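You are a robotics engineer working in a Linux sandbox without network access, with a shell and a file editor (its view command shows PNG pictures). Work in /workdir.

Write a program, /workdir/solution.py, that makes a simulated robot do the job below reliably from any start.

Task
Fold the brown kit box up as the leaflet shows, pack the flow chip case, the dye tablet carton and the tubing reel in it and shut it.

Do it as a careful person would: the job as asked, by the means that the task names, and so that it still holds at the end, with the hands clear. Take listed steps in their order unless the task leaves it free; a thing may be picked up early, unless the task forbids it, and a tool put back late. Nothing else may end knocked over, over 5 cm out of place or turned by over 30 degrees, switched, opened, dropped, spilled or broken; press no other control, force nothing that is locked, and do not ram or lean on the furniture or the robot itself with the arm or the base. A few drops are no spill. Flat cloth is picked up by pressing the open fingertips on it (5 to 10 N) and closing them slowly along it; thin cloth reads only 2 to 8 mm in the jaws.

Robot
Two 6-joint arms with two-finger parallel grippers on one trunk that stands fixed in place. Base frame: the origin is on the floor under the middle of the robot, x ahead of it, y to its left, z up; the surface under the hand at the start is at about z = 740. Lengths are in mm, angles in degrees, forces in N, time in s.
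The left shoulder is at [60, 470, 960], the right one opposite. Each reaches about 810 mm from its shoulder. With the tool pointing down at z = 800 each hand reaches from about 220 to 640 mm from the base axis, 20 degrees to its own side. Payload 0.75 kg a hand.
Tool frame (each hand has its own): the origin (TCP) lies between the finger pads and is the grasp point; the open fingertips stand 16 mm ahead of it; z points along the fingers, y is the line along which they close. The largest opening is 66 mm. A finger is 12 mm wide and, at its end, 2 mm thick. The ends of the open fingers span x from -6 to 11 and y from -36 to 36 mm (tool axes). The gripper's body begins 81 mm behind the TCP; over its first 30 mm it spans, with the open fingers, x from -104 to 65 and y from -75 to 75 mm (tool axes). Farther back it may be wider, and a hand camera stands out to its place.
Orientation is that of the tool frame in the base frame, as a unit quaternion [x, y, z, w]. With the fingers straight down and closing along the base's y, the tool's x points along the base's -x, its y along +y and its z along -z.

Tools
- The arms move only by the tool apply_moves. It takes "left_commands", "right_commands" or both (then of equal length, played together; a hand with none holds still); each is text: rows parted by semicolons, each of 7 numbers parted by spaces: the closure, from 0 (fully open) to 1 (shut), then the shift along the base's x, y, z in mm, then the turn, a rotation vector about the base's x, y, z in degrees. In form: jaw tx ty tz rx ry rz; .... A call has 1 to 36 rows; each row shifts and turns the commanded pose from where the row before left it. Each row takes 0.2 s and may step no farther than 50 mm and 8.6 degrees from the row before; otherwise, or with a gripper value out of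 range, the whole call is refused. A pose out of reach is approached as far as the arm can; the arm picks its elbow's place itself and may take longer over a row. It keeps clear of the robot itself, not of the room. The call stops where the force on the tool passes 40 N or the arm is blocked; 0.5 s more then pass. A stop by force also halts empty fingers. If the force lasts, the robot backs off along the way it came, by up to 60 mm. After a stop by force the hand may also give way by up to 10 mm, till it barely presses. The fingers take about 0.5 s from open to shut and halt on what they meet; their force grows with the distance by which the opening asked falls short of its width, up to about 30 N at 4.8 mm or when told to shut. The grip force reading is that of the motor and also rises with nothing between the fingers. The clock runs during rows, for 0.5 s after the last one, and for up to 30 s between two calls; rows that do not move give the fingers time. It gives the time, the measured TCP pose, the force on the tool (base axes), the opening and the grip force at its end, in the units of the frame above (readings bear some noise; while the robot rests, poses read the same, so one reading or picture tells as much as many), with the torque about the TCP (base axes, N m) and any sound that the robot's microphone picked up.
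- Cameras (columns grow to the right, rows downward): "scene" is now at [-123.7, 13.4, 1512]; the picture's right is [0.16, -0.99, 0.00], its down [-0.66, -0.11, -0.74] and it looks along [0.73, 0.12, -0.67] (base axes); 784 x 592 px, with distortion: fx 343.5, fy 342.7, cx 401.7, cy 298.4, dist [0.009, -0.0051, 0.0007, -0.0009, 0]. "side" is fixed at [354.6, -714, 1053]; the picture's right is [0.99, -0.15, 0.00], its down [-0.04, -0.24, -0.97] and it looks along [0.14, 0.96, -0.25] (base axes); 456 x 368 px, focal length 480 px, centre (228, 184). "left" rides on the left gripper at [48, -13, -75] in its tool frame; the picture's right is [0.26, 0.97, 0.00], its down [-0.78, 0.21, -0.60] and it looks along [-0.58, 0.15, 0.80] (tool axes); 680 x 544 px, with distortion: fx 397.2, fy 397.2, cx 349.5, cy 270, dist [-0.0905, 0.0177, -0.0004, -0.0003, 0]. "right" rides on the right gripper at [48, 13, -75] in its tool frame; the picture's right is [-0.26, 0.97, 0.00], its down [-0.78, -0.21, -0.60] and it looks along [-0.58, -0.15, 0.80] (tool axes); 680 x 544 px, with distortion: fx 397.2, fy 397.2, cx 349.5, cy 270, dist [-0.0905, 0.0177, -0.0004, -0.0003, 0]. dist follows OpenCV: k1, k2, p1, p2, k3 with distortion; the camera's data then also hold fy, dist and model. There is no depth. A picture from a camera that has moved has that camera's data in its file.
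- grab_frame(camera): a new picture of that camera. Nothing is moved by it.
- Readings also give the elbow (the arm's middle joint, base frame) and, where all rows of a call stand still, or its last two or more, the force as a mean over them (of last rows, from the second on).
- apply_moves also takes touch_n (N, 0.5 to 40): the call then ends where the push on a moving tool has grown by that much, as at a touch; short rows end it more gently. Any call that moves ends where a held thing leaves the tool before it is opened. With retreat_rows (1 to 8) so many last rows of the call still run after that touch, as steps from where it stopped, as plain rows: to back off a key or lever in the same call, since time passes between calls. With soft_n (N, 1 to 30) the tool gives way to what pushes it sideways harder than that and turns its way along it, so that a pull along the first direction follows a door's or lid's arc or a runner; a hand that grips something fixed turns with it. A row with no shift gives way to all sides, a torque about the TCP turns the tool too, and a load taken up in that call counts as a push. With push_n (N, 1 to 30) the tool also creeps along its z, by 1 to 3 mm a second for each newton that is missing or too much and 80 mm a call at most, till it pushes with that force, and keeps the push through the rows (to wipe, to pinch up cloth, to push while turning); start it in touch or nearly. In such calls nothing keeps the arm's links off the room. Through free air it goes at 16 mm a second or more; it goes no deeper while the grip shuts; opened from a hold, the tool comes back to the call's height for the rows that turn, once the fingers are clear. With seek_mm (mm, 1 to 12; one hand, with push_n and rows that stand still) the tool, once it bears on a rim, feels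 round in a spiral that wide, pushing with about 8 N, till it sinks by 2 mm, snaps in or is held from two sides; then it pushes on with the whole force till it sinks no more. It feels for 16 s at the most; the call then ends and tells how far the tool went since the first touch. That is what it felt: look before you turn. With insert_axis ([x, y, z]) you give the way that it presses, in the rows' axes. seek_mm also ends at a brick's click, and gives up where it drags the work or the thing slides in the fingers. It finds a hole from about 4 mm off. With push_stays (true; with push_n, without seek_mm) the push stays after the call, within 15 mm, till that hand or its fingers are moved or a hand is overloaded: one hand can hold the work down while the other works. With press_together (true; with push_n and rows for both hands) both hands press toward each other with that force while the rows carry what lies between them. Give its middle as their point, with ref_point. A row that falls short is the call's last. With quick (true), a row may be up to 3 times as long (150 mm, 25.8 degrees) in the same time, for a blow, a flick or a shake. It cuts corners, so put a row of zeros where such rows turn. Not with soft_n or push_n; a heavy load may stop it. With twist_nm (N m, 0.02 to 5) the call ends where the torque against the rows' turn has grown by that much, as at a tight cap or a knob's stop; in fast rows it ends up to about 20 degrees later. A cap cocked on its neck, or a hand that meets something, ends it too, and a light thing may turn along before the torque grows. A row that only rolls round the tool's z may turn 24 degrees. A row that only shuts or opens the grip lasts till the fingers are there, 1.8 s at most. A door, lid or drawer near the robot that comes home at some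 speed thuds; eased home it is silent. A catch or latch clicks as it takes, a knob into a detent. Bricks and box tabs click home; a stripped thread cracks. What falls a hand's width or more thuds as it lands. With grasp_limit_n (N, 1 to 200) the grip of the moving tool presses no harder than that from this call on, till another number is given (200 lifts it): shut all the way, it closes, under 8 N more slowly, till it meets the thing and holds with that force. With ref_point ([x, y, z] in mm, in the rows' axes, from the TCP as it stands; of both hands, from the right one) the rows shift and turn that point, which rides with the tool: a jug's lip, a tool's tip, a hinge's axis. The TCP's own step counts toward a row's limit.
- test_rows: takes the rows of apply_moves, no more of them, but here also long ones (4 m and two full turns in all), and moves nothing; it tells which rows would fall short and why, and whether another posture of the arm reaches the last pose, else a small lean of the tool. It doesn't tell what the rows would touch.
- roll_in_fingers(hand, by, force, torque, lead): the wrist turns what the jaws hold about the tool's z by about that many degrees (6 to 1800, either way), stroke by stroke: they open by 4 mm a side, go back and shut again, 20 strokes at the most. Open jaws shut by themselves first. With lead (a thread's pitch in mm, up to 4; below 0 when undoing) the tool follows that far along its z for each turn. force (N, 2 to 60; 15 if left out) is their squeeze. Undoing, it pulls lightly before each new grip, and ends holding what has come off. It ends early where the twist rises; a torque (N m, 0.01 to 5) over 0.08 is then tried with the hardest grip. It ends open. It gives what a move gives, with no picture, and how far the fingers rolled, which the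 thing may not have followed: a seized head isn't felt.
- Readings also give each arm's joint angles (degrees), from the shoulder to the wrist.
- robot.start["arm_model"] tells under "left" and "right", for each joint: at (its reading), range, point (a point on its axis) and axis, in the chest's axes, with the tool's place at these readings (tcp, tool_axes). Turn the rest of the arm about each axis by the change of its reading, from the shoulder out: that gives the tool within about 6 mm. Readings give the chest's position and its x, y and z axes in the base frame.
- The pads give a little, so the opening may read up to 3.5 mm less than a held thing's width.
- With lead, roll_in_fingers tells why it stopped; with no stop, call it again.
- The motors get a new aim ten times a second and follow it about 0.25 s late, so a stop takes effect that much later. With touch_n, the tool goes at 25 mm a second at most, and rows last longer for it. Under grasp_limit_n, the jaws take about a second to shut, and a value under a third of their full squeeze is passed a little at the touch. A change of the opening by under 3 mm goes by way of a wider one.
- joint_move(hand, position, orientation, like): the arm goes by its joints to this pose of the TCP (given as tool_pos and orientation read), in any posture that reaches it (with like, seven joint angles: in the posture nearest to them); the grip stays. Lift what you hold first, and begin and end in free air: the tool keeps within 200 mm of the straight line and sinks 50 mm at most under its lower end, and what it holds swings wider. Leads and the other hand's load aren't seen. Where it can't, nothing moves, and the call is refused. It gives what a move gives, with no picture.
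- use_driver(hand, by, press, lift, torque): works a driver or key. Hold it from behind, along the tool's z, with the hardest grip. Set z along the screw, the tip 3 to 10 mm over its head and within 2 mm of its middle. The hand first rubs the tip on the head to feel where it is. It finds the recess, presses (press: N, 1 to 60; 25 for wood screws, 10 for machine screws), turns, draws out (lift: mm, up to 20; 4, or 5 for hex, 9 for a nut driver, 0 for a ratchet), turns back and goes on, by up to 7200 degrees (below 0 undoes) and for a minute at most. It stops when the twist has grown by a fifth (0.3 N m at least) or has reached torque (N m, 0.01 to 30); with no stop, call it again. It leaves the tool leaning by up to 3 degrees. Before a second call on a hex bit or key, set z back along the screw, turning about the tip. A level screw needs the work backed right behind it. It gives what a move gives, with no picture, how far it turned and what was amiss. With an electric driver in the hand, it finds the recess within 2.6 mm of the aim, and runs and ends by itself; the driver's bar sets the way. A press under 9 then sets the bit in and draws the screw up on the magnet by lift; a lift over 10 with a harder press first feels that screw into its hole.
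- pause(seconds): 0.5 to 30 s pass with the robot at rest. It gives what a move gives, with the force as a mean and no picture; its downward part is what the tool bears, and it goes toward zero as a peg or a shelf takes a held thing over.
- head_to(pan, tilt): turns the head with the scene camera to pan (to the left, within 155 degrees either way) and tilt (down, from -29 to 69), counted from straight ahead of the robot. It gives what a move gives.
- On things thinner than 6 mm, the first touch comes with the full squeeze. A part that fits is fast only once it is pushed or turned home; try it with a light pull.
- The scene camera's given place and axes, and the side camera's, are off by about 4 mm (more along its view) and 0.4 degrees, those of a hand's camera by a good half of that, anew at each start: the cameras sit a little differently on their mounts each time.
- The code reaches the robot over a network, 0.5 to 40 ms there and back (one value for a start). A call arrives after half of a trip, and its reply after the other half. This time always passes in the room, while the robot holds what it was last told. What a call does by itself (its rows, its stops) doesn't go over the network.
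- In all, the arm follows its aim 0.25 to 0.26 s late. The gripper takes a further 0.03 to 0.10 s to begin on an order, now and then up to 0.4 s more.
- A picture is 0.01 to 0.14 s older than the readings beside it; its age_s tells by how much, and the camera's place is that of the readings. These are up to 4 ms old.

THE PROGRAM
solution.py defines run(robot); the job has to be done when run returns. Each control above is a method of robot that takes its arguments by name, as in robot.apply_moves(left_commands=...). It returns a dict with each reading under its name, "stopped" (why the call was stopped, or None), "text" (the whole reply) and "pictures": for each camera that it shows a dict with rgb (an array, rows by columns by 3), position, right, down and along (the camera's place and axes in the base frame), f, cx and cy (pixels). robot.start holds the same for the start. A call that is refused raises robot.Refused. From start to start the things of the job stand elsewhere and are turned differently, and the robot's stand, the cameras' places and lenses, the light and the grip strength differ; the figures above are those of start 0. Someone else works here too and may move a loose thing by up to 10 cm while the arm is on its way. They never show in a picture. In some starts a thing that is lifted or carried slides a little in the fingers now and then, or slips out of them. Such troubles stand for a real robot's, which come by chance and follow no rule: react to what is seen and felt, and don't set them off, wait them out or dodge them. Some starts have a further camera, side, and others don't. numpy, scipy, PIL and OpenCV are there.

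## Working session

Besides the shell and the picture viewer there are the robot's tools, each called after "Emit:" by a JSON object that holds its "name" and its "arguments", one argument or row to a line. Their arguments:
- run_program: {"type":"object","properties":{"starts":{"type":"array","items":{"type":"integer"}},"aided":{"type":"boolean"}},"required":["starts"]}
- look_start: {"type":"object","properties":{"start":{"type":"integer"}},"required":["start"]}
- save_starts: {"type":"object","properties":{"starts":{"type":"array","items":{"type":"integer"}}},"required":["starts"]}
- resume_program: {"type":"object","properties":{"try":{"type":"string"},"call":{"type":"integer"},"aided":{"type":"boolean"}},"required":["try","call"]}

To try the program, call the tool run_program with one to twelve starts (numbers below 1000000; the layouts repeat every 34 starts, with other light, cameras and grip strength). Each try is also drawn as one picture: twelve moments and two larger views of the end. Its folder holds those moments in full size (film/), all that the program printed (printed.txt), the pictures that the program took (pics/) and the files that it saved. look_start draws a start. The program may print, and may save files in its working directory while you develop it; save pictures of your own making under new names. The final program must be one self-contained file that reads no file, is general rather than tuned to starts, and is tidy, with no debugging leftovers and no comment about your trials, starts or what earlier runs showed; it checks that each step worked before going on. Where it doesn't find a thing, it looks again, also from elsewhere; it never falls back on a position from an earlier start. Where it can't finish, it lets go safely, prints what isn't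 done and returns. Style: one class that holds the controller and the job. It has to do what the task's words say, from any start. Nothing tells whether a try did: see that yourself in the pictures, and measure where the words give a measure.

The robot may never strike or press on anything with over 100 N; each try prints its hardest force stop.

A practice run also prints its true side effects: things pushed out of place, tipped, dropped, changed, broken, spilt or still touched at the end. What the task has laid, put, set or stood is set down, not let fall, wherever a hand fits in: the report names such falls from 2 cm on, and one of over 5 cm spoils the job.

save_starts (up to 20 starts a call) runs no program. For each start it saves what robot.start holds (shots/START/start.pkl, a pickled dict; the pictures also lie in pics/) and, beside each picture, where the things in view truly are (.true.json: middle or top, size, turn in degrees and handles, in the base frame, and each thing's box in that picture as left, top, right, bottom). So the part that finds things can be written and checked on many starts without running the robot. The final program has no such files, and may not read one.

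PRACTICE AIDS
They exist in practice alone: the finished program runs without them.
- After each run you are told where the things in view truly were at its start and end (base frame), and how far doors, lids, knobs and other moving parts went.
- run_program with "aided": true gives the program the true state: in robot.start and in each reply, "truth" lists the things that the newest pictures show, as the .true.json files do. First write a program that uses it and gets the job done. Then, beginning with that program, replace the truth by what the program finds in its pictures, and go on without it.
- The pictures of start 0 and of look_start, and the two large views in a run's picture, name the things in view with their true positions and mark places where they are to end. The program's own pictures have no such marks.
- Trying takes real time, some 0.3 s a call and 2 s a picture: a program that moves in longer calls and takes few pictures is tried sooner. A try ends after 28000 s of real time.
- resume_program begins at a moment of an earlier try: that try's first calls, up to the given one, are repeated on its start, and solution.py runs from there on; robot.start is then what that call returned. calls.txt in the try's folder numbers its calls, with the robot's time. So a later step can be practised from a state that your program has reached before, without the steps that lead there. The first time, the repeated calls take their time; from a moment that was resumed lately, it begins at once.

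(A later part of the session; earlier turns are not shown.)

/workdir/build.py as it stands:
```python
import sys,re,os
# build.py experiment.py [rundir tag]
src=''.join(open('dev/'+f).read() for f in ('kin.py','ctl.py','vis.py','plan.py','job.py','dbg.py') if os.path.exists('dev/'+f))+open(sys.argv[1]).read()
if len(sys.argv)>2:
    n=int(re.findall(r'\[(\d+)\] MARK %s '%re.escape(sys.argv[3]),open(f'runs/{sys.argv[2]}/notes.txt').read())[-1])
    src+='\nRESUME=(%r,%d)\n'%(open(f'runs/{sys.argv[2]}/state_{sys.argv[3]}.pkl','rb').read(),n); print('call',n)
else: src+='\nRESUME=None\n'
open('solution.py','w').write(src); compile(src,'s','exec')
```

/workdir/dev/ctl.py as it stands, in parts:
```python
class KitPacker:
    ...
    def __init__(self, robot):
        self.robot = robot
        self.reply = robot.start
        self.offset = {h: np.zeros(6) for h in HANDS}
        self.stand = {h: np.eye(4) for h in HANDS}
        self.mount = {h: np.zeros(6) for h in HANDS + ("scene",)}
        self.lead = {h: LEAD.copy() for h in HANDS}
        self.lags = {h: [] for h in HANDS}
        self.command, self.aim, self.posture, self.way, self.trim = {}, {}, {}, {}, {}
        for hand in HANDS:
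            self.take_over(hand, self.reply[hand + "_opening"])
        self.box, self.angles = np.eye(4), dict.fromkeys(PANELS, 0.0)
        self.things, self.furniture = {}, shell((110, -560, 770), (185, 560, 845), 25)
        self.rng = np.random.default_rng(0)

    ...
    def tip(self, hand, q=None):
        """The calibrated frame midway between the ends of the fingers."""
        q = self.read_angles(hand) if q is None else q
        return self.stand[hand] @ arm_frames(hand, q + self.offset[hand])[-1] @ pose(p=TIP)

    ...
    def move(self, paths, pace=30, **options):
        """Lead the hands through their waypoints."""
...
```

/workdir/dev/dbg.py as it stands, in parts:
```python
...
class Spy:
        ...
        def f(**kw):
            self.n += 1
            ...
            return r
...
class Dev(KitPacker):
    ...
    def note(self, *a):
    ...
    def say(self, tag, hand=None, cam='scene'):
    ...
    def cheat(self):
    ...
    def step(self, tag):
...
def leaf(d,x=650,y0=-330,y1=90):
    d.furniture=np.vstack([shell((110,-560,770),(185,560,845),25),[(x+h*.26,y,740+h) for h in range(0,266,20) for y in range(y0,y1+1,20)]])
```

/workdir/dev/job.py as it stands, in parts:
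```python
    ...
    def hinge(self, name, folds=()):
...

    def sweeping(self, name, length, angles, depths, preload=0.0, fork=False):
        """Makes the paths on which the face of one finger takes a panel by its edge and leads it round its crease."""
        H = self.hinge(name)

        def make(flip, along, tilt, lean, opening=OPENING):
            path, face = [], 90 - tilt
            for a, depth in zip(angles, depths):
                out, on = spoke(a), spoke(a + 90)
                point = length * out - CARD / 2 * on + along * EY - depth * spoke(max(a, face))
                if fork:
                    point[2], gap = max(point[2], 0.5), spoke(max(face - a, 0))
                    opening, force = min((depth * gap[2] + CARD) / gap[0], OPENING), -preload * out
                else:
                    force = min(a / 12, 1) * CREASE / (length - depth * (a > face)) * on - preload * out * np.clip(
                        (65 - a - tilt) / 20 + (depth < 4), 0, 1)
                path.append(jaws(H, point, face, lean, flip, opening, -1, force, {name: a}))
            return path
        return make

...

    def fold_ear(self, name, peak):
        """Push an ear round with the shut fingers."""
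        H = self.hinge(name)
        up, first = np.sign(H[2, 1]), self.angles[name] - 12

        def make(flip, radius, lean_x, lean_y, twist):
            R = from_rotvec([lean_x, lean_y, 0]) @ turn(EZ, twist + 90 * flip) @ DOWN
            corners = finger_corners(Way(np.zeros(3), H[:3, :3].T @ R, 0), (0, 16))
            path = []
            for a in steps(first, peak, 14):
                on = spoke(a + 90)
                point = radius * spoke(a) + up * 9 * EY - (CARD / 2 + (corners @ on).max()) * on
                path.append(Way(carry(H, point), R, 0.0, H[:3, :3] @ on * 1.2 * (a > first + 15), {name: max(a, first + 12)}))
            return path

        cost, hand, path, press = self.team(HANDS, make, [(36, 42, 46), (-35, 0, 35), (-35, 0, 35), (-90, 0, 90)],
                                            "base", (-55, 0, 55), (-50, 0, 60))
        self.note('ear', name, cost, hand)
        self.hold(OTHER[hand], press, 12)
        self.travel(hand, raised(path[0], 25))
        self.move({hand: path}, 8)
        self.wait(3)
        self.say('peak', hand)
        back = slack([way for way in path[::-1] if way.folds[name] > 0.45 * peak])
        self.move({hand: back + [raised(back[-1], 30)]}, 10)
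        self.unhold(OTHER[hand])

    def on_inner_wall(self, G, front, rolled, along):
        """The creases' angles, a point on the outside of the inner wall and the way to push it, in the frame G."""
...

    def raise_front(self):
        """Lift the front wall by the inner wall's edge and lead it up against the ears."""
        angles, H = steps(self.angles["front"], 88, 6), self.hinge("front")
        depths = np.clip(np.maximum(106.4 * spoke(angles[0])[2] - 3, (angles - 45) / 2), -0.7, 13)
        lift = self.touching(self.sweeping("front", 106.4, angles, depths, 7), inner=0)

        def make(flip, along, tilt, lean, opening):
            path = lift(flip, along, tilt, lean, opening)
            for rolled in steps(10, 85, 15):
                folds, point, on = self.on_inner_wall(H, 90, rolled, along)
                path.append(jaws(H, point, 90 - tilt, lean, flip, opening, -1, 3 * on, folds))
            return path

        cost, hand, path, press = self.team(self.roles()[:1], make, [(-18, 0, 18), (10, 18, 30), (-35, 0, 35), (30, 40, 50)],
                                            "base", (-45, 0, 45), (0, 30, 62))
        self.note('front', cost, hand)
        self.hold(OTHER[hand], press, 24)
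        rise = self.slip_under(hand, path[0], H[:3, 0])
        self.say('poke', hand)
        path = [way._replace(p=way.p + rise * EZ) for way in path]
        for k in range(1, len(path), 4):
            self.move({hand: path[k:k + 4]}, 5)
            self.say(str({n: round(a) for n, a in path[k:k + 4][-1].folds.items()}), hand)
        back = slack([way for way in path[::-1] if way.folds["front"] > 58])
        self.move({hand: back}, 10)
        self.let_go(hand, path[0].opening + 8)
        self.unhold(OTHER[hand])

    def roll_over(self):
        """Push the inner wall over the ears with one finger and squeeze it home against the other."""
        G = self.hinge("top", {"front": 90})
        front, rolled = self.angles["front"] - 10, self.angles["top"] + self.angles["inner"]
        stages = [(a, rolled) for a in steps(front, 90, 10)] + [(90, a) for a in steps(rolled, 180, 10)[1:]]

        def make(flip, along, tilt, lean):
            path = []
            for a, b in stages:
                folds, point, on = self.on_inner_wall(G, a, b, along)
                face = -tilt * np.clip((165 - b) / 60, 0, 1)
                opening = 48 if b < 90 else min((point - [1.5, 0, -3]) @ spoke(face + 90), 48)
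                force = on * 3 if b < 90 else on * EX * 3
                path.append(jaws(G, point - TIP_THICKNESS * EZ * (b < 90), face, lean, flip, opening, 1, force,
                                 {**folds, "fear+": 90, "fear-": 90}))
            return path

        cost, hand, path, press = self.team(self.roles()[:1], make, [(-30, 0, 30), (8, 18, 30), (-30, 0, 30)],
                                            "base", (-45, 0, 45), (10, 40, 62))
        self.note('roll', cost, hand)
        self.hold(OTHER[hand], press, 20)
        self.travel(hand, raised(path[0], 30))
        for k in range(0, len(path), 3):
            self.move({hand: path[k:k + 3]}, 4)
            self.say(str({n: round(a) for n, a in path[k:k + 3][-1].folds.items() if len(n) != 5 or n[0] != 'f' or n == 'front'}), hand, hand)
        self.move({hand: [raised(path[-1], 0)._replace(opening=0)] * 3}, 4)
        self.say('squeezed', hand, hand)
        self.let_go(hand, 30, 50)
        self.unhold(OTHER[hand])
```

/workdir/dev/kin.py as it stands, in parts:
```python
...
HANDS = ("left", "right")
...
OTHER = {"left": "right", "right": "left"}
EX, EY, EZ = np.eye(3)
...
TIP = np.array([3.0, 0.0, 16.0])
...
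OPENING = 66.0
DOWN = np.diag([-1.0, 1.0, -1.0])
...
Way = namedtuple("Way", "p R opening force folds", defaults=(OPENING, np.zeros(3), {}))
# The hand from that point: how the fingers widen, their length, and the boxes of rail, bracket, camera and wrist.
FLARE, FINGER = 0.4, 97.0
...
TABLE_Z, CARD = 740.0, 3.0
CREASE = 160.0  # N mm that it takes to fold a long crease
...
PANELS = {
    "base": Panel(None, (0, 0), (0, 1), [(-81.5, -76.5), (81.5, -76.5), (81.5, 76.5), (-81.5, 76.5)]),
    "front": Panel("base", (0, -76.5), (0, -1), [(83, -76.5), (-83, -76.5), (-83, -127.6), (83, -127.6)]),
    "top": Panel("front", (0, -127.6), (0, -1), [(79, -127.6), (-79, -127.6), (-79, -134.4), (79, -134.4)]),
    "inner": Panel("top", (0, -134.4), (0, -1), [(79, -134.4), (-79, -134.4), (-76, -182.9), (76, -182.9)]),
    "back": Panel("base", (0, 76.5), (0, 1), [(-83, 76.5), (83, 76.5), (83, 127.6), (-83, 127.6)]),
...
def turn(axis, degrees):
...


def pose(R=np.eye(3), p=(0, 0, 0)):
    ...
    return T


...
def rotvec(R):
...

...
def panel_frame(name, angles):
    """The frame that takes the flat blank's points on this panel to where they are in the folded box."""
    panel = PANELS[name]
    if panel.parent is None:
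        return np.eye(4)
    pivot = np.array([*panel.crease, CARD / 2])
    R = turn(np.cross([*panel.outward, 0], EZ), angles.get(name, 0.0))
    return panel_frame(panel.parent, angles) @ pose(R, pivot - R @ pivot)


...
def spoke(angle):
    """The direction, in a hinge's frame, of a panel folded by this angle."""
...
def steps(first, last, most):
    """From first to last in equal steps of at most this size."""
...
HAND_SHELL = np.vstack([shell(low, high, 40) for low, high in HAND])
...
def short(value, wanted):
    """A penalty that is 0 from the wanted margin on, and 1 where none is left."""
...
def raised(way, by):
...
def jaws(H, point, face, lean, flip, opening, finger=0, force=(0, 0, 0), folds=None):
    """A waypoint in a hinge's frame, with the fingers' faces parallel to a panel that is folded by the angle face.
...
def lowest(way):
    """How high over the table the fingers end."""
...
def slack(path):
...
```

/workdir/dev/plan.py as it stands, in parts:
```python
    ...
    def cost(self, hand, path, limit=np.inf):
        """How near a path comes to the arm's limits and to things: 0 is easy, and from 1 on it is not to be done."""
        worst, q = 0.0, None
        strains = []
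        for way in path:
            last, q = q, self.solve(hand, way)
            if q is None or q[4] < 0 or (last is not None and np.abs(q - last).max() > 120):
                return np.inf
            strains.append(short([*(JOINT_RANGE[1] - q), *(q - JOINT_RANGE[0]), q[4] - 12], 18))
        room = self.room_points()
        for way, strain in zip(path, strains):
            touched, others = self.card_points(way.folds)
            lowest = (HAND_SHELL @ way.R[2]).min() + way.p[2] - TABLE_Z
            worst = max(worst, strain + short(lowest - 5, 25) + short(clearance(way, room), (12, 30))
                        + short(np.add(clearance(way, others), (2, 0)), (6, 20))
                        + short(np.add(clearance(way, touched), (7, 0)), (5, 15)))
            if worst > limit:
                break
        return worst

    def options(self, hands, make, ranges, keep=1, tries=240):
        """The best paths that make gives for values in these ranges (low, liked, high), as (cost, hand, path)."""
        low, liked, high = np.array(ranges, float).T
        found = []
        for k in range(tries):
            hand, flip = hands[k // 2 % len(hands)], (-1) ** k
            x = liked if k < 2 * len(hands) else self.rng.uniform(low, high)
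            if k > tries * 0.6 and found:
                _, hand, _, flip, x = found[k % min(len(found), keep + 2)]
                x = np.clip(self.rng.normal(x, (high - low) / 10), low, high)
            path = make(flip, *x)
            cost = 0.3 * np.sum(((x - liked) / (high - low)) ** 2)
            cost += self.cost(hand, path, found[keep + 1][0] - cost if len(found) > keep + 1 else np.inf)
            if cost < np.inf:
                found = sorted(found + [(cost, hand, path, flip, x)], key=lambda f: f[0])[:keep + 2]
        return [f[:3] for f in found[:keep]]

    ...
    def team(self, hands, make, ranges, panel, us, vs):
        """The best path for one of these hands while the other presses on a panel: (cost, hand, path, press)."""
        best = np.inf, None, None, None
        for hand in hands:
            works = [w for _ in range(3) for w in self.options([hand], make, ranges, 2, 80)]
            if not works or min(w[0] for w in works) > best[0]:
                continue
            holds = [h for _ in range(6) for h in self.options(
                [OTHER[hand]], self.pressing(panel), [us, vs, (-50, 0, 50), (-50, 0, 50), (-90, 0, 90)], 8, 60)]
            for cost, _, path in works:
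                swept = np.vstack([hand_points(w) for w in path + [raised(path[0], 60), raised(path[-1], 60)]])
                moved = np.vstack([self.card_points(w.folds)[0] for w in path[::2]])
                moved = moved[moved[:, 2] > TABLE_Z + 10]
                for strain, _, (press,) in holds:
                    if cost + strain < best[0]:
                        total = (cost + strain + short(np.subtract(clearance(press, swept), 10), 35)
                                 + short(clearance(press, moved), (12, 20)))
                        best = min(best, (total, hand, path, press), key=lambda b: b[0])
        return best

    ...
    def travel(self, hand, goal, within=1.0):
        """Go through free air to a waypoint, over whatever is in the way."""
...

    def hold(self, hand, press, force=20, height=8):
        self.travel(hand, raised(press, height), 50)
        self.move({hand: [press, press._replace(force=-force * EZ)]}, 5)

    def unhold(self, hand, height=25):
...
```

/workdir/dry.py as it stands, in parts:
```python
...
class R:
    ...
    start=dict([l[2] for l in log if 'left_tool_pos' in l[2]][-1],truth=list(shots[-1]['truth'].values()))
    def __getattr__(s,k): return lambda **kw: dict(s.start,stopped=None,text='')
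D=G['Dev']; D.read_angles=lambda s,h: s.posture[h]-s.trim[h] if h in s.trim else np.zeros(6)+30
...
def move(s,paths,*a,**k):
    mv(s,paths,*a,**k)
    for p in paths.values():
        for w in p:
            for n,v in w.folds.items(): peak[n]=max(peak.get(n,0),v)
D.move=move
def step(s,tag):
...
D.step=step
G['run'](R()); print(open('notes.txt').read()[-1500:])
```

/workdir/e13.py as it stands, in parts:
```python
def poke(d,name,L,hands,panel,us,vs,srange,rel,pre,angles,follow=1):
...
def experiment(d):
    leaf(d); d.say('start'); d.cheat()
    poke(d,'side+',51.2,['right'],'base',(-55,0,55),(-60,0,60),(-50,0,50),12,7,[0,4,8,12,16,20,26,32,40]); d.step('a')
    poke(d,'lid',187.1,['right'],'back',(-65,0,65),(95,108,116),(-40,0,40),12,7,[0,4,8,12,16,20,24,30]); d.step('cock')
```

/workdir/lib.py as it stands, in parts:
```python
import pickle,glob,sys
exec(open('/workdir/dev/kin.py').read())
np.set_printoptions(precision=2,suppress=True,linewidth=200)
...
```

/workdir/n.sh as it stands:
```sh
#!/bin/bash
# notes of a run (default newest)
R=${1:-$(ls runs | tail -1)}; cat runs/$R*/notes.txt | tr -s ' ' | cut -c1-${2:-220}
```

Emit:
{"name": "resume_program", "arguments": {
  "try": "010_start2",
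  "call": 42,
  "aided": true
}}

```text
start 2: the program ran to its end; ended at 209 s after 54 calls; force stops 0; side effects: none; picture: runs/026_start2/film.png
truly, at the start (base frame, mm): brown kit box middle [409.0, 7.0, 741.0], turned -174.0 degrees; flow chip case middle [539.0, 295.0, 749.0], turned 75.0 degrees; brown kit box inside top [409.0, 6.0, 743.0], turned -174.0 degrees; dye tablet carton middle [351.0, 259.0, 749.0], turned 76.0 degrees; tubing reel middle [324.0, -370.0, 749.0], turned -8.0 degrees; brown kit box right back ear middle [312.0, -105.0, 741.0], turned to 0.0 degrees (shut 90.0, open 0.0); brown kit box right lid wing middle [333.0, -204.0, 741.0], turned to 0.0 degrees (shut 90.0, open 0.0); brown kit box back wall middle [419.0, -95.0, 741.0], turned to -0.0 degrees (shut 90.0, open 0.0); brown kit box lid middle [429.0, -191.0, 741.0], turned to 0.0 degrees (shut 90.0, open 0.0); brown kit box right side middle [302.0, -4.0, 741.0], turned to -0.0 degrees (shut 90.0, open 0.0); brown kit box inner wall middle [393.0, 166.0, 741.0], turned to -0.0 degrees (shut 90.0, open 0.0); brown kit box lid flap middle [438.0, -283.0, 741.0], turned to 0.0 degrees (shut 90.0, open 0.0); brown kit box wall top middle [395.0, 138.0, 741.0], turned to -0.0 degrees (shut 90.0, open 0.0); brown kit box left back ear middle [525.0, -83.0, 741.0], turned to 0.0 degrees (shut 90.0, open 0.0); brown kit box left lid wing middle [525.0, -185.0, 741.0], turned to 0.0 degrees (shut 90.0, open 0.0); brown kit box front wall middle [398.0, 109.0, 741.0], turned to -0.0 degrees (shut 90.0, open 0.0)
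truly, at the end (base frame, mm): brown kit box middle [409.0, 8.0, 742.0], turned -174.0 degrees; flow chip case middle [539.0, 295.0, 749.0], turned 75.0 degrees; brown kit box inside top [409.0, 6.0, 743.0], turned -174.0 degrees; dye tablet carton middle [351.0, 259.0, 749.0], turned 76.0 degrees; tubing reel middle [324.0, -370.0, 749.0], turned -8.0 degrees; brown kit box lid flap middle [439.0, -281.0, 759.0], turned to 0.9 degrees (shut 90.0, open 0.0); brown kit box right lid wing middle [334.0, -203.0, 749.0], turned to 0.1 degrees (shut 90.0, open 0.0); brown kit box lid middle [429.0, -190.0, 749.0], turned to 6.0 degrees (shut 90.0, open 0.0); brown kit box inner wall middle [392.0, 167.0, 742.0], turned to -0.0 degrees (shut 90.0, open 0.0); brown kit box left lid wing middle [526.0, -183.0, 749.0], turned to 0.0 degrees (shut 90.0, open 0.0); brown kit box wall top middle [395.0, 138.0, 742.0], turned to -0.0 degrees (shut 90.0, open 0.0); brown kit box front wall middle [398.0, 110.0, 742.0], turned to 0.0 degrees (shut 90.0, open 0.0); brown kit box right back ear middle [313.0, -104.0, 742.0], turned to 0.1 degrees (shut 90.0, open 0.0); brown kit box left front ear middle [505.0, 121.0, 742.0], turned to 0.0 degrees (shut 90.0, open 0.0); brown kit box back wall middle [419.0, -94.0, 742.0], turned to -0.0 degrees (shut 90.0, open 0.0); brown kit box right front ear middle [292.0, 99.0, 742.0], turned to 0.0 degrees (shut 90.0, open 0.0)
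truly, parts that move: brown kit box right back ear turns from 90 (shut) to 0 (open) degrees: 0 at the start, 0 to 0.1 on the way, 0.1 at the end; brown kit box right lid wing turns from 90 (shut) to 0 (open) degrees: 0 at the start, 0 to 0.1 on the way, 0.1 at the end; brown kit box back wall turns from 90 (shut) to 0 (open) degrees: -0 at the start, -0.1 to -0 on the way, -0 at the end; brown kit box lid turns from 90 (shut) to 0 (open) degrees: 0 at the start, 0 to 29.7 on the way, 6 at the end; brown kit box right side turns from 90 (shut) to 0 (open) degrees: -0 at the start, -0 to 0.1 on the way, 0.1 at the end; brown kit box inner wall turns from 90 (shut) to 0 (open) degrees: -0 at the start, -0 to -0 on the way, -0 at the end; brown kit box lid flap turns from 90 (shut) to 0 (open) degrees: 0 at the start, 0 to 3.4 on the way, 0.9 at the end; brown kit box wall top turns from 90 (shut) to 0 (open) degrees: -0 at the start, -0 to -0 on the way, -0 at the end
```

```bash
cd /workdir && ./n.sh
```

```text
[43] start box=[ 409 7 741 -174 0]
[43] side+ 1.04 right
[52] poke | err [-13.6 7.6 4. ] F [0 2 0] o 50
[54] a4 | err [-15. 5.6 7.6] F [2 2 1] o 50
[56] a8 | err [-16.8 5.2 7.1] F [2 2 0] o 50
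[58] a12 | err [-18.6 4.7 8.2] F [2 1 1] o 50
[65] => a box=[ 409 7 742 -174 0]
[65] MARK a t 159.90
[65] lid 0.31 right
[74] poke | err [-0.7 0. 0. ] F [3 7 6] o 51
[76] a4 lid=3 | err [-0.6 0. -3.2] F [-2 6 -1] o 51
[78] a8 lid=7 | err [-0.4 0.2 -2.8] F [-1 5 0] o 51
[80] a12 flap=2 lid=11 | err [-0.5 0.4 -2.9] F [-1 5 -2] o 51
[82] a16 flap=3 lid=15 | err [-0.9 0.4 -3.1] F [ 0 6 -1] o 51
[84] a20 lid=19 | err [-1.1 0.7 -2.9] F [0 7 1] o 51
[86] a24 box=[ 408 7 742 -174 0] lid=23 | err [-1.1 0.2 -1.9] F [2 6 1] o 51
[88] a30 lid=30 | err [-1.2 -0.7 -0.1] F [1 6 2] o 51
[96] => cock box=[ 409 8 742 -174 0] flap=1 lid=6
[96] MARK cock t 209.10
```

```bash
cd /workdir && python3 - <<'E'
s=open('e13.py').read()
s=s[:s.index("    poke(d,'side+'")]+"""    for rel,pre in ((6,7),(6,11)):
        poke(d,'side-',51.2,['left'],'base',(-55,0,55),(-60,0,60),(-50,0,50),rel,pre,[0,3,6,9,12,16,20,26,32,40]); d.step('a')
        if d.angles['side-']>4: break
"""
open('e13.py','w').write(s)
E
python3 build.py e13.py 010_start2 cal
```

```text
call 42
```

Emit:
{"name": "resume_program", "arguments": {
  "try": "010_start2",
  "call": 42,
  "aided": true
}}

```text
start 2: the program ran to its end; ended at 203 s after 51 calls; force stops 0; side effects: none; picture: runs/027_start2/film.png
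truly, at the start (base frame, mm): brown kit box middle [409.0, 7.0, 741.0], turned -174.0 degrees; flow chip case middle [539.0, 295.0, 749.0], turned 75.0 degrees; brown kit box inside top [409.0, 6.0, 743.0], turned -174.0 degrees; dye tablet carton middle [351.0, 259.0, 749.0], turned 76.0 degrees; tubing reel middle [324.0, -370.0, 749.0], turned -8.0 degrees; brown kit box right back ear middle [312.0, -105.0, 741.0], turned to 0.0 degrees (shut 90.0, open 0.0); brown kit box right lid wing middle [333.0, -204.0, 741.0], turned to 0.0 degrees (shut 90.0, open 0.0); brown kit box back wall middle [419.0, -95.0, 741.0], turned to -0.0 degrees (shut 90.0, open 0.0); brown kit box lid middle [429.0, -191.0, 741.0], turned to 0.0 degrees (shut 90.0, open 0.0); brown kit box right side middle [302.0, -4.0, 741.0], turned to -0.0 degrees (shut 90.0, open 0.0); brown kit box inner wall middle [393.0, 166.0, 741.0], turned to -0.0 degrees (shut 90.0, open 0.0); brown kit box lid flap middle [438.0, -283.0, 741.0], turned to 0.0 degrees (shut 90.0, open 0.0); brown kit box wall top middle [395.0, 138.0, 741.0], turned to -0.0 degrees (shut 90.0, open 0.0); brown kit box left back ear middle [525.0, -83.0, 741.0], turned to 0.0 degrees (shut 90.0, open 0.0); brown kit box left lid wing middle [525.0, -185.0, 741.0], turned to 0.0 degrees (shut 90.0, open 0.0); brown kit box front wall middle [398.0, 109.0, 741.0], turned to -0.0 degrees (shut 90.0, open 0.0)
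truly, at the end (base frame, mm): brown kit box middle [402.0, 12.0, 741.0], turned -170.0 degrees; flow chip case middle [539.0, 295.0, 749.0], turned 75.0 degrees; brown kit box inside top [403.0, 11.0, 743.0], turned -170.0 degrees; dye tablet carton middle [351.0, 259.0, 749.0], turned 76.0 degrees; tubing reel middle [324.0, -370.0, 749.0], turned -8.0 degrees; brown kit box lid flap middle [452.0, -275.0, 742.0], turned to 0.0 degrees (shut 90.0, open 0.0); brown kit box right lid wing middle [342.0, -204.0, 742.0], turned to 0.0 degrees (shut 90.0, open 0.0); brown kit box lid middle [436.0, -184.0, 742.0], turned to -0.1 degrees (shut 90.0, open 0.0); brown kit box inner wall middle [375.0, 170.0, 742.0], turned to -0.0 degrees (shut 90.0, open 0.0); brown kit box wall top middle [380.0, 141.0, 742.0], turned to -0.0 degrees (shut 90.0, open 0.0); brown kit box left lid wing middle [532.0, -171.0, 742.0], turned to -0.0 degrees (shut 90.0, open 0.0); brown kit box front wall middle [385.0, 113.0, 742.0], turned to 0.3 degrees (shut 90.0, open 0.0); brown kit box left front ear middle [490.0, 132.0, 742.0], turned to -0.0 degrees (shut 90.0, open 0.0); brown kit box right back ear middle [314.0, -106.0, 742.0], turned to 0.1 degrees (shut 90.0, open 0.0); brown kit box back wall middle [420.0, -89.0, 742.0], turned to 0.1 degrees (shut 90.0, open 0.0); brown kit box right front ear middle [279.0, 95.0, 742.0], turned to 0.0 degrees (shut 90.0, open 0.0)
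truly, parts that move: brown kit box right back ear turns from 90 (shut) to 0 (open) degrees: 0 at the start, 0 to 0.1 on the way, 0.1 at the end; brown kit box right lid wing turns from 90 (shut) to 0 (open) degrees: 0 at the start, 0 to 0 on the way, 0 at the end; brown kit box back wall turns from 90 (shut) to 0 (open) degrees: -0 at the start, -0 to 0.2 on the way, 0.1 at the end; brown kit box lid turns from 90 (shut) to 0 (open) degrees: 0 at the start, -0.2 to 0 on the way, -0.1 at the end; brown kit box right side turns from 90 (shut) to 0 (open) degrees: -0 at the start, -0 to 0.1 on the way, 0.1 at the end; brown kit box inner wall turns from 90 (shut) to 0 (open) degrees: -0 at the start, -0 to -0 on the way, -0 at the end; brown kit box lid flap turns from 90 (shut) to 0 (open) degrees: 0 at the start, 0 to 0 on the way, 0 at the end; brown kit box wall top turns from 90 (shut) to 0 (open) degrees: -0 at the start, -0 to -0 on the way, -0 at the end
```

```bash
cd /workdir && ./n.sh
```

```text
[43] start box=[ 409 7 741 -174 0]
[43] side- 0.75 left
[51] poke box=[ 409 8 741 -174 0] | err [-0.2 -1.5 0.5] F [-9 3 2] o 52
[53] a3 | err [-0. -1.6 -2.2] F [-9 4 0] o 52
[55] a6 box=[ 409 9 741 -174 0] side-=2 | err [ 0.1 -2.5 -2.8] F [-8 2 1] o 52
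[57] a9 side-=5 | err [ 0.1 -2.5 -2.8] F [-8 2 0] o 52
[59] a12 side-=8 | err [-0.2 -2.1 -2.7] F [-9 2 0] o 52
[61] a16 side-=12 | err [-0.5 -2.7 -2.4] F [-9 1 1] o 51
[63] a20 side-=0 | err [ 8.2 3.8 -2.2] F [-4 0 3] o 50
[70] => a box=[ 410 9 742 -174 0]
[70] MARK a t 162.70
[70] side- 1.46 left
[78] poke box=[ 407 10 741 -173 0] | err [ 4.7 0.1 -1.6] F [-9 2 -1] o 51
[80] a3 box=[ 402 12 741 -170 0] | err [10.9 3.6 -2.2] F [-9 3 -1] o 51
[82] a6 | err [26.2 13.1 -4.3] F [-4 2 -1] o 50
[84] a9 | err [30.3 14.1 -6.4] F [-3 3 -1] o 50
[86] a12 | err [29.2 14.2 -6.6] F [-3 3 -2] o 50
[93] => a 
[93] MARK a t 203.20
```

```bash
cd /workdir
cat > e14.py <<'E'
def experiment(d):
    leaf(d); d.say('start'); d.cheat()
    h='left'
    for y,z,tw,tilt in ((100,745,90,0),(100,760,90,0),(100,775,90,0),(100,790,90,0),(100,745,0,0),(100,745,180,0),(100,745,90,25),(100,780,90,25),(100,810,90,25)):
        R=turn(EY,-tilt)@turn(EZ,-tw)@DOWN
        T=pose(R,np.array([360,y,z])-R@TIP); c=d.command[h]
        row='0 %f %f %f %f %f %f'%(*(T[:3,3]-c[:3,3]),*rotvec(R@c[:3,:3].T))
        r=d.robot.test_rows(left_commands=row+'; 0 -5 0 0 0 0 0'*35)
        d.note(y,z,tw,tilt,r['text'][:330].replace('\n','|'))
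    d.note(list(r))
E
python3 build.py e14.py 010_start2 cal
```

```text
call 42
```

Emit:
{"name": "resume_program", "arguments": {
  "try": "010_start2",
  "call": 42,
  "aided": true
}}

```text
start 2: the program ran to its end; ended at 120 s after 10 calls; force stops 0; side effects: none; picture: runs/028_start2/film.png
truly, at the start (base frame, mm): brown kit box middle [409.0, 7.0, 741.0], turned -174.0 degrees; flow chip case middle [539.0, 295.0, 749.0], turned 75.0 degrees; brown kit box inside top [409.0, 6.0, 743.0], turned -174.0 degrees; dye tablet carton middle [351.0, 259.0, 749.0], turned 76.0 degrees; tubing reel middle [324.0, -370.0, 749.0], turned -8.0 degrees; brown kit box right back ear middle [312.0, -105.0, 741.0], turned to 0.0 degrees (shut 90.0, open 0.0); brown kit box right lid wing middle [333.0, -204.0, 741.0], turned to 0.0 degrees (shut 90.0, open 0.0); brown kit box back wall middle [419.0, -95.0, 741.0], turned to -0.0 degrees (shut 90.0, open 0.0); brown kit box lid middle [429.0, -191.0, 741.0], turned to 0.0 degrees (shut 90.0, open 0.0); brown kit box right side middle [302.0, -4.0, 741.0], turned to -0.0 degrees (shut 90.0, open 0.0); brown kit box inner wall middle [393.0, 166.0, 741.0], turned to -0.0 degrees (shut 90.0, open 0.0); brown kit box lid flap middle [438.0, -283.0, 741.0], turned to 0.0 degrees (shut 90.0, open 0.0); brown kit box wall top middle [395.0, 138.0, 741.0], turned to -0.0 degrees (shut 90.0, open 0.0); brown kit box left back ear middle [525.0, -83.0, 741.0], turned to 0.0 degrees (shut 90.0, open 0.0); brown kit box left lid wing middle [525.0, -185.0, 741.0], turned to 0.0 degrees (shut 90.0, open 0.0); brown kit box front wall middle [398.0, 109.0, 741.0], turned to -0.0 degrees (shut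 90.0, open 0.0)
truly, at the end (base frame, mm): brown kit box middle [409.0, 7.0, 741.0], turned -174.0 degrees; flow chip case middle [539.0, 295.0, 749.0], turned 75.0 degrees; brown kit box inside top [409.0, 6.0, 743.0], turned -174.0 degrees; dye tablet carton middle [351.0, 259.0, 749.0], turned 76.0 degrees; tubing reel middle [324.0, -370.0, 749.0], turned -8.0 degrees; brown kit box lid flap middle [438.0, -283.0, 741.0], turned to 0.0 degrees (shut 90.0, open 0.0); brown kit box right lid wing middle [333.0, -204.0, 741.0], turned to 0.0 degrees (shut 90.0, open 0.0); brown kit box lid middle [429.0, -191.0, 741.0], turned to 0.0 degrees (shut 90.0, open 0.0); brown kit box inner wall middle [393.0, 166.0, 741.0], turned to -0.0 degrees (shut 90.0, open 0.0); brown kit box left lid wing middle [525.0, -185.0, 741.0], turned to 0.0 degrees (shut 90.0, open 0.0); brown kit box wall top middle [395.0, 138.0, 741.0], turned to -0.0 degrees (shut 90.0, open 0.0); brown kit box right back ear middle [312.0, -105.0, 741.0], turned to 0.0 degrees (shut 90.0, open 0.0); brown kit box front wall middle [398.0, 109.0, 741.0], turned to -0.0 degrees (shut 90.0, open 0.0); brown kit box back wall middle [419.0, -95.0, 741.0], turned to -0.0 degrees (shut 90.0, open 0.0); brown kit box left front ear middle [505.0, 120.0, 741.0], turned to -0.0 degrees (shut 90.0, open 0.0); brown kit box right front ear middle [292.0, 98.0, 741.0], turned to -0.0 degrees (shut 90.0, open 0.0)
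truly, parts that move: brown kit box right back ear turns from 90 (shut) to 0 (open) degrees: 0 at the start, 0 to 0 on the way, 0 at the end; brown kit box right lid wing turns from 90 (shut) to 0 (open) degrees: 0 at the start, 0 to 0 on the way, 0 at the end; brown kit box back wall turns from 90 (shut) to 0 (open) degrees: -0 at the start, -0 to -0 on the way, -0 at the end; brown kit box lid turns from 90 (shut) to 0 (open) degrees: 0 at the start, 0 to 0 on the way, 0 at the end; brown kit box right side turns from 90 (shut) to 0 (open) degrees: -0 at the start, -0 to -0 on the way, -0 at the end; brown kit box inner wall turns from 90 (shut) to 0 (open) degrees: -0 at the start, -0 to -0 on the way, -0 at the end; brown kit box lid flap turns from 90 (shut) to 0 (open) degrees: 0 at the start, 0 to 0 on the way, 0 at the end; brown kit box wall top turns from 90 (shut) to 0 (open) degrees: -0 at the start, -0 to -0 on the way, -0 at the end
```

```bash
cd /workdir && ./n.sh 028 400
```

```text
[43] start box=[ 409 7 741 -174 0]
[44] 100 745 90 0 left hand would fall short: row 24, 25, 26, 27, 28, 29, 30, 31, 32, 33, 34, 35, 36 (row 24: the arm would meet the robot's body; short by 8.0 mm and 0.0 degrees; no clear posture reaches the last pose from here)
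[45] 100 760 90 0 left hand would fall short: row 27, 28, 29, 30, 31, 32, 33, 34, 35, 36 (row 27: the arm would meet the robot's body; short by 8.0 mm and 0.0 degrees; no clear posture reaches the last pose from here)
[46] 100 775 90 0 left hand would fall short: row 27, 28, 29, 30, 31, 32, 33, 34, 35, 36 (row 27: the arm would meet the robot's body; short by 7.0 mm and 0.0 degrees; no clear posture reaches the last pose from here)
[47] 100 790 90 0 left hand would fall short: row 28, 29, 30, 31, 32, 33, 34, 35, 36 (row 28: the arm would meet the robot's body; short by 8.0 mm and 0.0 degrees; no clear posture reaches the last pose from here)
[48] 100 745 0 0 left hand would fall short: row 28, 29, 30, 31, 32, 33, 34, 35, 36 (row 28: the arm would meet the robot's body; short by 8.0 mm and 0.0 degrees; no clear posture reaches the last pose from here; it does with the tool turned by [0.0, 30.0, 0.0] degrees about the base axes)
[49] 100 745 180 0 left hand would fall short: row 32, 33, 34, 35, 36 (row 32: the arm would meet the robot's body; short by 3.0 mm and 0.0 degrees; no clear posture reaches the last pose from here)
[50] 100 745 90 25 left hand would fall short: row 15, 16, 17, 18, 19, 20, 21, 22, 23, 24, 25, 26, 27, 28, 29, 30, 31, 32, 33, 34, 35, 36 (row 15: the arm would meet the robot's body; short by 4.0 mm and 0.0 degrees; no clear posture reaches the last pose from here)
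[51] 100 780 90 25 left hand would fall short: row 17, 18, 19, 20, 21, 22, 23, 24, 25, 26, 27, 28, 29, 30, 31, 32, 33, 34, 35, 36 (row 17: the arm would meet the robot's body; short by 7.0 mm and 0.0 degrees; no clear posture reaches the last pose from here)
[52] 100 810 90 25 left hand would fall short: row 23, 24, 25, 26, 27, 28, 29, 30, 31, 32, 33, 34, 35, 36 (row 23: the arm would meet the robot's body; short by 3.0 mm and 0.0 degrees; no clear posture reaches the last pose from here)
[52] ['stopped', 'text', 'left hand would fall short', 'truth', 'pictures']
```

```bash
cd /workdir && sed -i 's/(185, 560, 845)/(180, 560, 843)/' dev/ctl.py; sed -i 's/(185,560,845)/(180,560,843)/' dev/dbg.py
python3 - <<'E'
s=open('/workdir/dev/plan.py').read()
s=s.replace('as (cost, hand, path)."""','as (cost, hand, path, values)."""')
s=s.replace("return [f[:3] for f in found[:keep]]","return [(cost, hand, path, (flip, *x)) for cost, hand, path, flip, x in found[:keep]]")
s=s.replace('(cost, hand, path, press)."""\n        best = np.inf, None, None, None','(cost, hand, path, press)."""\n        best = Plan(np.inf)')
s=s.replace("for cost, _, path in works:","for cost, _, path, values in works:").replace("for strain, _, (press,) in holds:","for strain, _, (press,), _ in holds:")
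s=s.replace("min(best, (total, hand, path, press), key=lambda b: b[0])","min(best, Plan(total, hand, path, values, press), key=lambda plan: plan.cost)")
s=s.replace("""    def hold(self, hand, press, force=20, height=8):
        self.travel(hand, raised(press, height), 50)
        self.move({hand: [press, press._replace(force=-force * EZ)]}, 5)
""","""    def hold(self, plan, force=20, height=8, against=np.zeros(3)):
        self.note('plan', plan.cost, plan.hand, np.round(plan.values or 0))
        if plan.cost > 1.5:
            raise RuntimeError("the hands do not get at the box")
        hand, press = OTHER[plan.hand], plan.press
        self.travel(hand, raised(press, height), 50)
        self.move({hand: [press, press._replace(force=-force * EZ), press._replace(force=against - force * EZ)]}, 5)
        return plan.hand
""")
s=s.replace("lowest = (HAND_SHELL","height = (HAND_SHELL").replace("short(lowest - 5, 25)","short(height - 5, 25)")
open('/workdir/dev/plan.py','w').write(s)
s=open('/workdir/dev/kin.py').read()
s=s.replace("# The hand from that point","""# A working hand's path, the values that it was made from, and the pose in which the other hand presses meanwhile.
Plan = namedtuple("Plan", "cost hand path values press", defaults=(None,) * 4)
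# The hand from that point""")
s=s.replace('''    if panel.parent is None:
        return np.eye(4)
''','''    if panel.parent is None:
        R = turn(EX, -angles.get("base", 0.0))
        return pose(R, (np.eye(3) - R) @ [*PANELS["lid"].crease, CARD / 2])
''')
open('/workdir/dev/kin.py','w').write(s)

s=open('/workdir/dev/job.py').read()
a=s.index('    def sweeping'); b=s.index('    def fold_ear')
s=s[:a]+'''    def sweeping(self, name, length, angles, depths, preload=0.0, fork=False, **folds):
        """Makes the paths on which the face of one finger takes a panel by its edge and leads it round its crease."""
        H = self.hinge(name, folds)

        def make(flip, along, tilt, lean, opening=OPENING):
            path, face = [], 90 - tilt
            for a, depth in np.broadcast(angles, depths):
                out, on = spoke(a), spoke(a + 90)
                point = length * out - CARD / 2 * on + along * EY - depth * spoke(max(a, face))
                force = -preload * out * np.clip((70 - a - tilt) / 20, 0, 1)
                if fork:
                    face, gap = max(face, a), spoke(max(face - a, 0))
                    opening = min((depth * gap[2] + CARD) / gap[0], OPENING)
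                else:
                    force = force + min(a / 12, 1) * CREASE / (length - depth * (a > face)) * on
                path.append(jaws(H, point, face, lean, flip, opening, -1, force, {**folds, name: a}))
            first = path[0]
            return [Way(first.p + 10 * H[:3, 0], first.R, first.opening, folds=first.folds)] + path
        return make

    def roles(self):
        """The hands on the side of the front wall and on that of the lid."""
        return HANDS if self.box[1, 1] < 0 else HANDS[::-1]

    def wait(self, seconds):
        self.reply = self.robot.pause(seconds=seconds)

    def miss(self, hand):
        return self.tip(hand)[:3, 3] - self.aim[hand].p

    def let_go(self, hand, opening, back=35):
        way = Way(self.aim[hand].p, self.aim[hand].R, opening)
        self.move({hand: [way, way._replace(p=way.p - back * way.R[:, 2])]}, 8)

    def ease_back(self, hand, path, name, angle):
        """Follow a panel back as far as it springs: let go at once, it would swing too far and lose its set."""
        self.move({hand: slack([way for way in path[:0:-1] if way.folds[name] >= angle])}, 7)

    def scoop(self, hand, path, name, push):
        """Slide a finger along the table to an edge and lift it, pushing at it all the while. False if it slips off."""
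        beside = path[0]
        self.travel(hand, raised(beside, 8), 3)
        self.move({hand: [raised(beside, -2.5 - lowest(beside))] * 2}, 3)
        rise = self.tip(hand)[2, 3] - 0.3 - beside.p[2]
        path = [way._replace(p=way.p + rise * EZ) for way in path]
        self.move({hand: slack(path[:2])}, 3)
        more = 0.0
        for way in (way for way in path[1:] if way.folds[name] < 25):
            inward = -self.hinge(name)[:3, :3] @ spoke(way.folds[name])
            self.move({hand: [way._replace(force=way.force + more * inward)]}, 3)
            self.note(' a%d' % way.folds[name], more, -inward @ self.reply[hand + "_force"], self.miss(hand) @ inward)
            if self.miss(hand) @ inward > 10:
                return False
            more = np.clip(more + 0.7 * (push + inward @ self.reply[hand + "_force"]), 0, 3)
        return True

    def lift(self, plan, name, length, peak, push=8):
        """Raise a panel that lies flat: first by friction, so little that it cannot slip, then from beneath."""
        hand, values = plan.hand, plan.values
        for _ in range(4):
            height = length * spoke(self.angles[name])[2]
            angles = steps(self.angles[name], peak if height > 4 else 18, 4.5)
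            depths = np.clip(np.maximum(height - 0.7, (angles - 45) / 2), -0.7, max(height, 13))
            path = self.sweeping(name, length, angles, depths, push)(*values)
            if not self.scoop(hand, path, name, push):
                self.angles[name], push = 0.0, push + 1
                self.move({hand: [raised(self.aim[hand], 10)]}, 8)
            elif height > 4:
                self.move({hand: [way for way in path if way.folds[name] >= 25]}, 6)
                return path
            else:
                self.wait(3)
                self.move({hand: path[:1:-1] + slack(path[1::-1])}, 3)
                self.angles[name] = 4.0
                self.say('pried', hand)
        raise RuntimeError(f"the {name} panel slips off the finger")

    def cock_lid(self, peak):
        """Bend the lid up a little, so that a press on it tips the rest of the blank off the table."""
        plan = self.team(self.roles()[1:], self.sweeping("lid", 187.1, steps(0, peak, 16), -0.7, flap=0),
                         [(-48, 0, 48), (10, 20, 30), (-35, 0, 35), (36, 45, 66)], "back", (-65, 0, 65), (95, 108, 116))
        hand = self.hold(plan, 24, against=4 * self.box[:3, 1])
        path = self.lift(plan, "lid", 187.1, peak)
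        self.wait(5)
        self.say('peak', hand)
        self.ease_back(hand, path, "lid", 0.4 * peak)
        self.move({hand: [raised(self.aim[hand], 0)._replace(p=self.aim[hand].p + 20 * self.box[:3, 1])]}, 8)
        self.unhold(OTHER[hand])

    def start_side(self, name):
        """Tip the blank by its lid, take the side between the fingers and close them: that bends it up."""
        make = self.sweeping(name, 51.2, steps(0, 90, 7), 19, 2, True, base=self.angles["lid"] - 2)
        plan = self.team(self.roles()[:1], make, [(-52, -25 * PANELS[name].outward[0], 52), (15, 35, 45), (-50, 0, 50)],
                         "lid", (-50, 0, 50), (175, 195, 240))
        hand, path = self.hold(plan, 18, 55), plan.path
        self.say('tipped', OTHER[hand])
        self.travel(hand, raised(path[0], 8), 3)
        self.move({hand: path[:2]}, 4)
        self.say('under', hand, hand)
        self.move({hand: path[2:7]}, 3)
        self.say('half', hand, hand)
        self.move({hand: path[7:]}, 3)
        self.say('forked', hand, hand)
        self.ease_back(hand, path, name, 30)
        self.let_go(hand, 45)
        self.unhold(OTHER[hand], 55)

    def fold_side(self, name, peak=135):
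        make = self.sweeping(name, 51.2, steps(self.angles[name] - 4, peak, 8), 14, 3,
                             **{ear + name[-1]: 0 for ear in ("fear", "bear")})
        plan = self.team(HANDS, make, [(-55, 0, 55), (0, 12, 30), (-35, 0, 35), (34, 40, 50)],
                         "base", (-55, 0, 55), (-60, 0, 60))
        hand, path = self.hold(plan, 22, against=3 * self.hinge(name)[:3, 0]), plan.path
        self.travel(hand, raised(path[0], 20), 3)
        self.move({hand: path}, 6)
        self.wait(9)
        self.say('peak', hand)
        self.ease_back(hand, path, name, 0.5 * peak)
        self.let_go(hand, path[0].opening + 8)
        self.unhold(OTHER[hand])

'''+s[b:]
s=s.replace('''        cost, hand, path, press = self.team(HANDS, make, [(36, 42, 46), (-35, 0, 35), (-35, 0, 35), (-90, 0, 90)],
                                            "base", (-55, 0, 55), (-50, 0, 60))
        self.note('ear', name, cost, hand)
        self.hold(OTHER[hand], press, 12)
        self.travel(hand, raised(path[0], 25))''','''        plan = self.team(HANDS, make, [(36, 42, 46), (-35, 0, 35), (-35, 0, 35), (-90, 0, 90)],
                         "base", (-55, 0, 55), (-50, 0, 60))
        hand, path = self.hold(plan, 12), plan.path
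        self.travel(hand, raised(path[0], 25), 3)''')
a=s.index('        angles, H = steps(self.angles["front"], 88'); b=s.index('    def roll_over')
s=s[:a]+'''        H, lift = self.hinge("front"), self.sweeping("front", 106.4, steps(0, 88, 22), (-0.7, 5, 5, 10, 13), inner=0)

        def make(flip, along, tilt, lean, opening):
            stages = [self.on_inner_wall(H, 90, rolled, along) for rolled in steps(10, 85, 15)]
            return lift(flip, along, tilt, lean, opening) + [
                jaws(H, point, 90 - tilt, lean, flip, opening, -1, 3 * on, folds) for folds, point, on in stages]

        plan = self.team(self.roles()[:1], make, [(-18, 0, 18), (10, 20, 30), (-35, 0, 35), (36, 42, 50)],
                         "base", (-45, 0, 45), (0, 30, 62))
        hand = self.hold(plan, 24, against=4 * H[:3, 0])
        path, over = self.lift(plan, "front", 106.4, 88), [way for way in plan.path if "top" in way.folds]
        self.say('up', hand)
        self.move({hand: over}, 5)
        self.say('over', hand)
        self.ease_back(hand, path + over, "front", 58)
        self.let_go(hand, path[0].opening + 8)
        self.unhold(OTHER[hand])

'''+s[b:]
s=s.replace('''        cost, hand, path, press = self.team(self.roles()[:1], make, [(-30, 0, 30), (8, 18, 30), (-30, 0, 30)],
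                                            "base", (-45, 0, 45), (10, 40, 62))
        self.note('roll', cost, hand)
        self.hold(OTHER[hand], press, 20)
        self.travel(hand, raised(path[0], 30))''','''        plan = self.team(self.roles()[:1], make, [(-30, 0, 30), (8, 18, 30), (-30, 0, 30)],
                         "base", (-45, 0, 45), (10, 40, 62))
        hand, path = self.hold(plan, 20), plan.path
        self.travel(hand, raised(path[0], 30), 3)''')
open('/workdir/dev/job.py','w').write(s)
s=open('/workdir/dry.py').read().replace("for n,v in w.folds.items(): peak","for n,v in w.folds.items():\n                if n!='base': peak").replace("stopped=None,text=''","stopped=None,text='',left_force=np.zeros(3),right_force=np.zeros(3)").replace("print(open('notes.txt').read()[-1500:])","print(''.join(l for l in open('notes.txt') if ']  a' not in l)[-1800:])")
open('/workdir/dry.py','w').write(s)
E
cat > e12.py <<'E'
def experiment(d):
    leaf(d); d.say('start'); d.cheat()
    d.cock_lid(46); d.step('cock')
    if d.angles['lid']<10: return
    d.start_side('side+'); d.step('s+')
    d.start_side('side-'); d.step('s-')
    d.fold_side('side+'); d.step('f+')
    d.fold_side('side-'); d.step('f-')
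    d.fold_ear('fear+',150); d.step('e+')
    d.fold_ear('fear-',150); d.step('e-')
    d.raise_front(); d.step('front')
    d.roll_over(); d.step('roll')
E
python3 build.py e12.py 010_start2 cal && python3 dry.py 010_start2
```

```text
call 42
[42] plan 0.25 right [ 1.  0. 20.  0. 45.]
[72] step cock 2.05
[72] plan 0.11 left [  1. -42.  19. -16.]
[85] step s+ 4.10
[85] plan 1.42 left [ 1. 48. 21. 50.]
[98] step s- 5.44
[98] plan 0.90 left [ 1. -5. 10. -3. 39.]
[111] step f+ 9.36
[111] plan 0.25 left [ 1. 44.  0. 27. 42.]
[123] step f- 11.55
[123] plan 0.31 left [ 1. 42.  0.  0.  0.]
[134] step e+ 15.11
[134] plan 0.18 left [ -1.  43. -22.   4.  -1.]
[145] step e- 17.16
[145] plan 0.17 left [-1. -1. 21. -6. 42.]
[174] step front 19.51
[174] plan 0.58 left [ 1.  0. 18.  0.]
[192] step roll 24.20
```

Emit:
{"name": "resume_program", "arguments": {
  "try": "010_start2",
  "call": 42,
  "aided": true
}}

```text
start 2: the program ran to its end; ended at 313 s after 75 calls; force stops 1, the hardest at 45 N; side effects: kitbox is still touched; kitbox right side is still touched; picture: runs/029_start2/film.png
truly, at the start (base frame, mm): brown kit box middle [409.0, 7.0, 741.0], turned -174.0 degrees; flow chip case middle [539.0, 295.0, 749.0], turned 75.0 degrees; brown kit box inside top [409.0, 6.0, 743.0], turned -174.0 degrees; dye tablet carton middle [351.0, 259.0, 749.0], turned 76.0 degrees; tubing reel middle [324.0, -370.0, 749.0], turned -8.0 degrees; brown kit box right back ear middle [312.0, -105.0, 741.0], turned to 0.0 degrees (shut 90.0, open 0.0); brown kit box right lid wing middle [333.0, -204.0, 741.0], turned to 0.0 degrees (shut 90.0, open 0.0); brown kit box back wall middle [419.0, -95.0, 741.0], turned to -0.0 degrees (shut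 90.0, open 0.0); brown kit box lid middle [429.0, -191.0, 741.0], turned to 0.0 degrees (shut 90.0, open 0.0); brown kit box right side middle [302.0, -4.0, 741.0], turned to -0.0 degrees (shut 90.0, open 0.0); brown kit box inner wall middle [393.0, 166.0, 741.0], turned to -0.0 degrees (shut 90.0, open 0.0); brown kit box lid flap middle [438.0, -283.0, 741.0], turned to 0.0 degrees (shut 90.0, open 0.0); brown kit box wall top middle [395.0, 138.0, 741.0], turned to -0.0 degrees (shut 90.0, open 0.0); brown kit box left back ear middle [525.0, -83.0, 741.0], turned to 0.0 degrees (shut 90.0, open 0.0); brown kit box left lid wing middle [525.0, -185.0, 741.0], turned to 0.0 degrees (shut 90.0, open 0.0); brown kit box front wall middle [398.0, 109.0, 741.0], turned to -0.0 degrees (shut 90.0, open 0.0)
truly, at the end (base frame, mm): brown kit box middle [404.0, 6.0, 741.0], turned -174.0 degrees; flow chip case middle [539.0, 295.0, 749.0], turned 75.0 degrees; brown kit box inside top [404.0, 4.0, 743.0], turned -174.0 degrees; dye tablet carton middle [351.0, 259.0, 749.0], turned 76.0 degrees; tubing reel middle [324.0, -370.0, 749.0], turned -8.0 degrees; brown kit box right side middle [297.0, -6.0, 741.0], turned to -0.0 degrees (shut 90.0, open 0.0); brown kit box front wall middle [392.0, 107.0, 742.0], turned to 0.4 degrees (shut 90.0, open 0.0); brown kit box wall top middle [389.0, 136.0, 742.0], turned to 0.1 degrees (shut 90.0, open 0.0); brown kit box right back ear middle [309.0, -108.0, 742.0], turned to 1.2 degrees (shut 90.0, open 0.0); brown kit box inner wall middle [386.0, 164.0, 742.0], turned to 0.1 degrees (shut 90.0, open 0.0); brown kit box right front ear middle [286.0, 95.0, 742.0], turned to 0.4 degrees (shut 90.0, open 0.0); brown kit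 box left front ear middle [494.0, 119.0, 756.0], turned to -0.0 degrees (shut 90.0, open 0.0); brown kit box left side middle [506.0, 17.0, 756.0], turned to 34.4 degrees (shut 90.0, open 0.0); brown kit box back wall middle [415.0, -96.0, 741.0], turned to 0.0 degrees (shut 90.0, open 0.0); brown kit box right lid wing middle [330.0, -204.0, 761.0], turned to 0.2 degrees (shut 90.0, open 0.0); brown kit box left back ear middle [517.0, -84.0, 756.0], turned to 0.1 degrees (shut 90.0, open 0.0)
truly, parts that move: brown kit box right back ear turns from 90 (shut) to 0 (open) degrees: 0 at the start, 0 to 1.3 on the way, 1.2 at the end; brown kit box right lid wing turns from 90 (shut) to 0 (open) degrees: 0 at the start, 0 to 0.2 on the way, 0.2 at the end; brown kit box back wall turns from 90 (shut) to 0 (open) degrees: -0 at the start, -2.6 to -0 on the way, 0 at the end; brown kit box lid turns from 90 (shut) to 0 (open) degrees: 0 at the start, 0 to 45.7 on the way, 15 at the end; brown kit box right side turns from 90 (shut) to 0 (open) degrees: -0 at the start, -0 to 0.1 on the way, -0 at the end; brown kit box inner wall turns from 90 (shut) to 0 (open) degrees: -0 at the start, -0 to 0.1 on the way, 0.1 at the end; brown kit box lid flap turns from 90 (shut) to 0 (open) degrees: 0 at the start, -0.3 to 5.2 on the way, 1.3 at the end; brown kit box wall top turns from 90 (shut) to 0 (open) degrees: -0 at the start, -0 to 0.1 on the way, 0.1 at the end
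EXCEPTION
```

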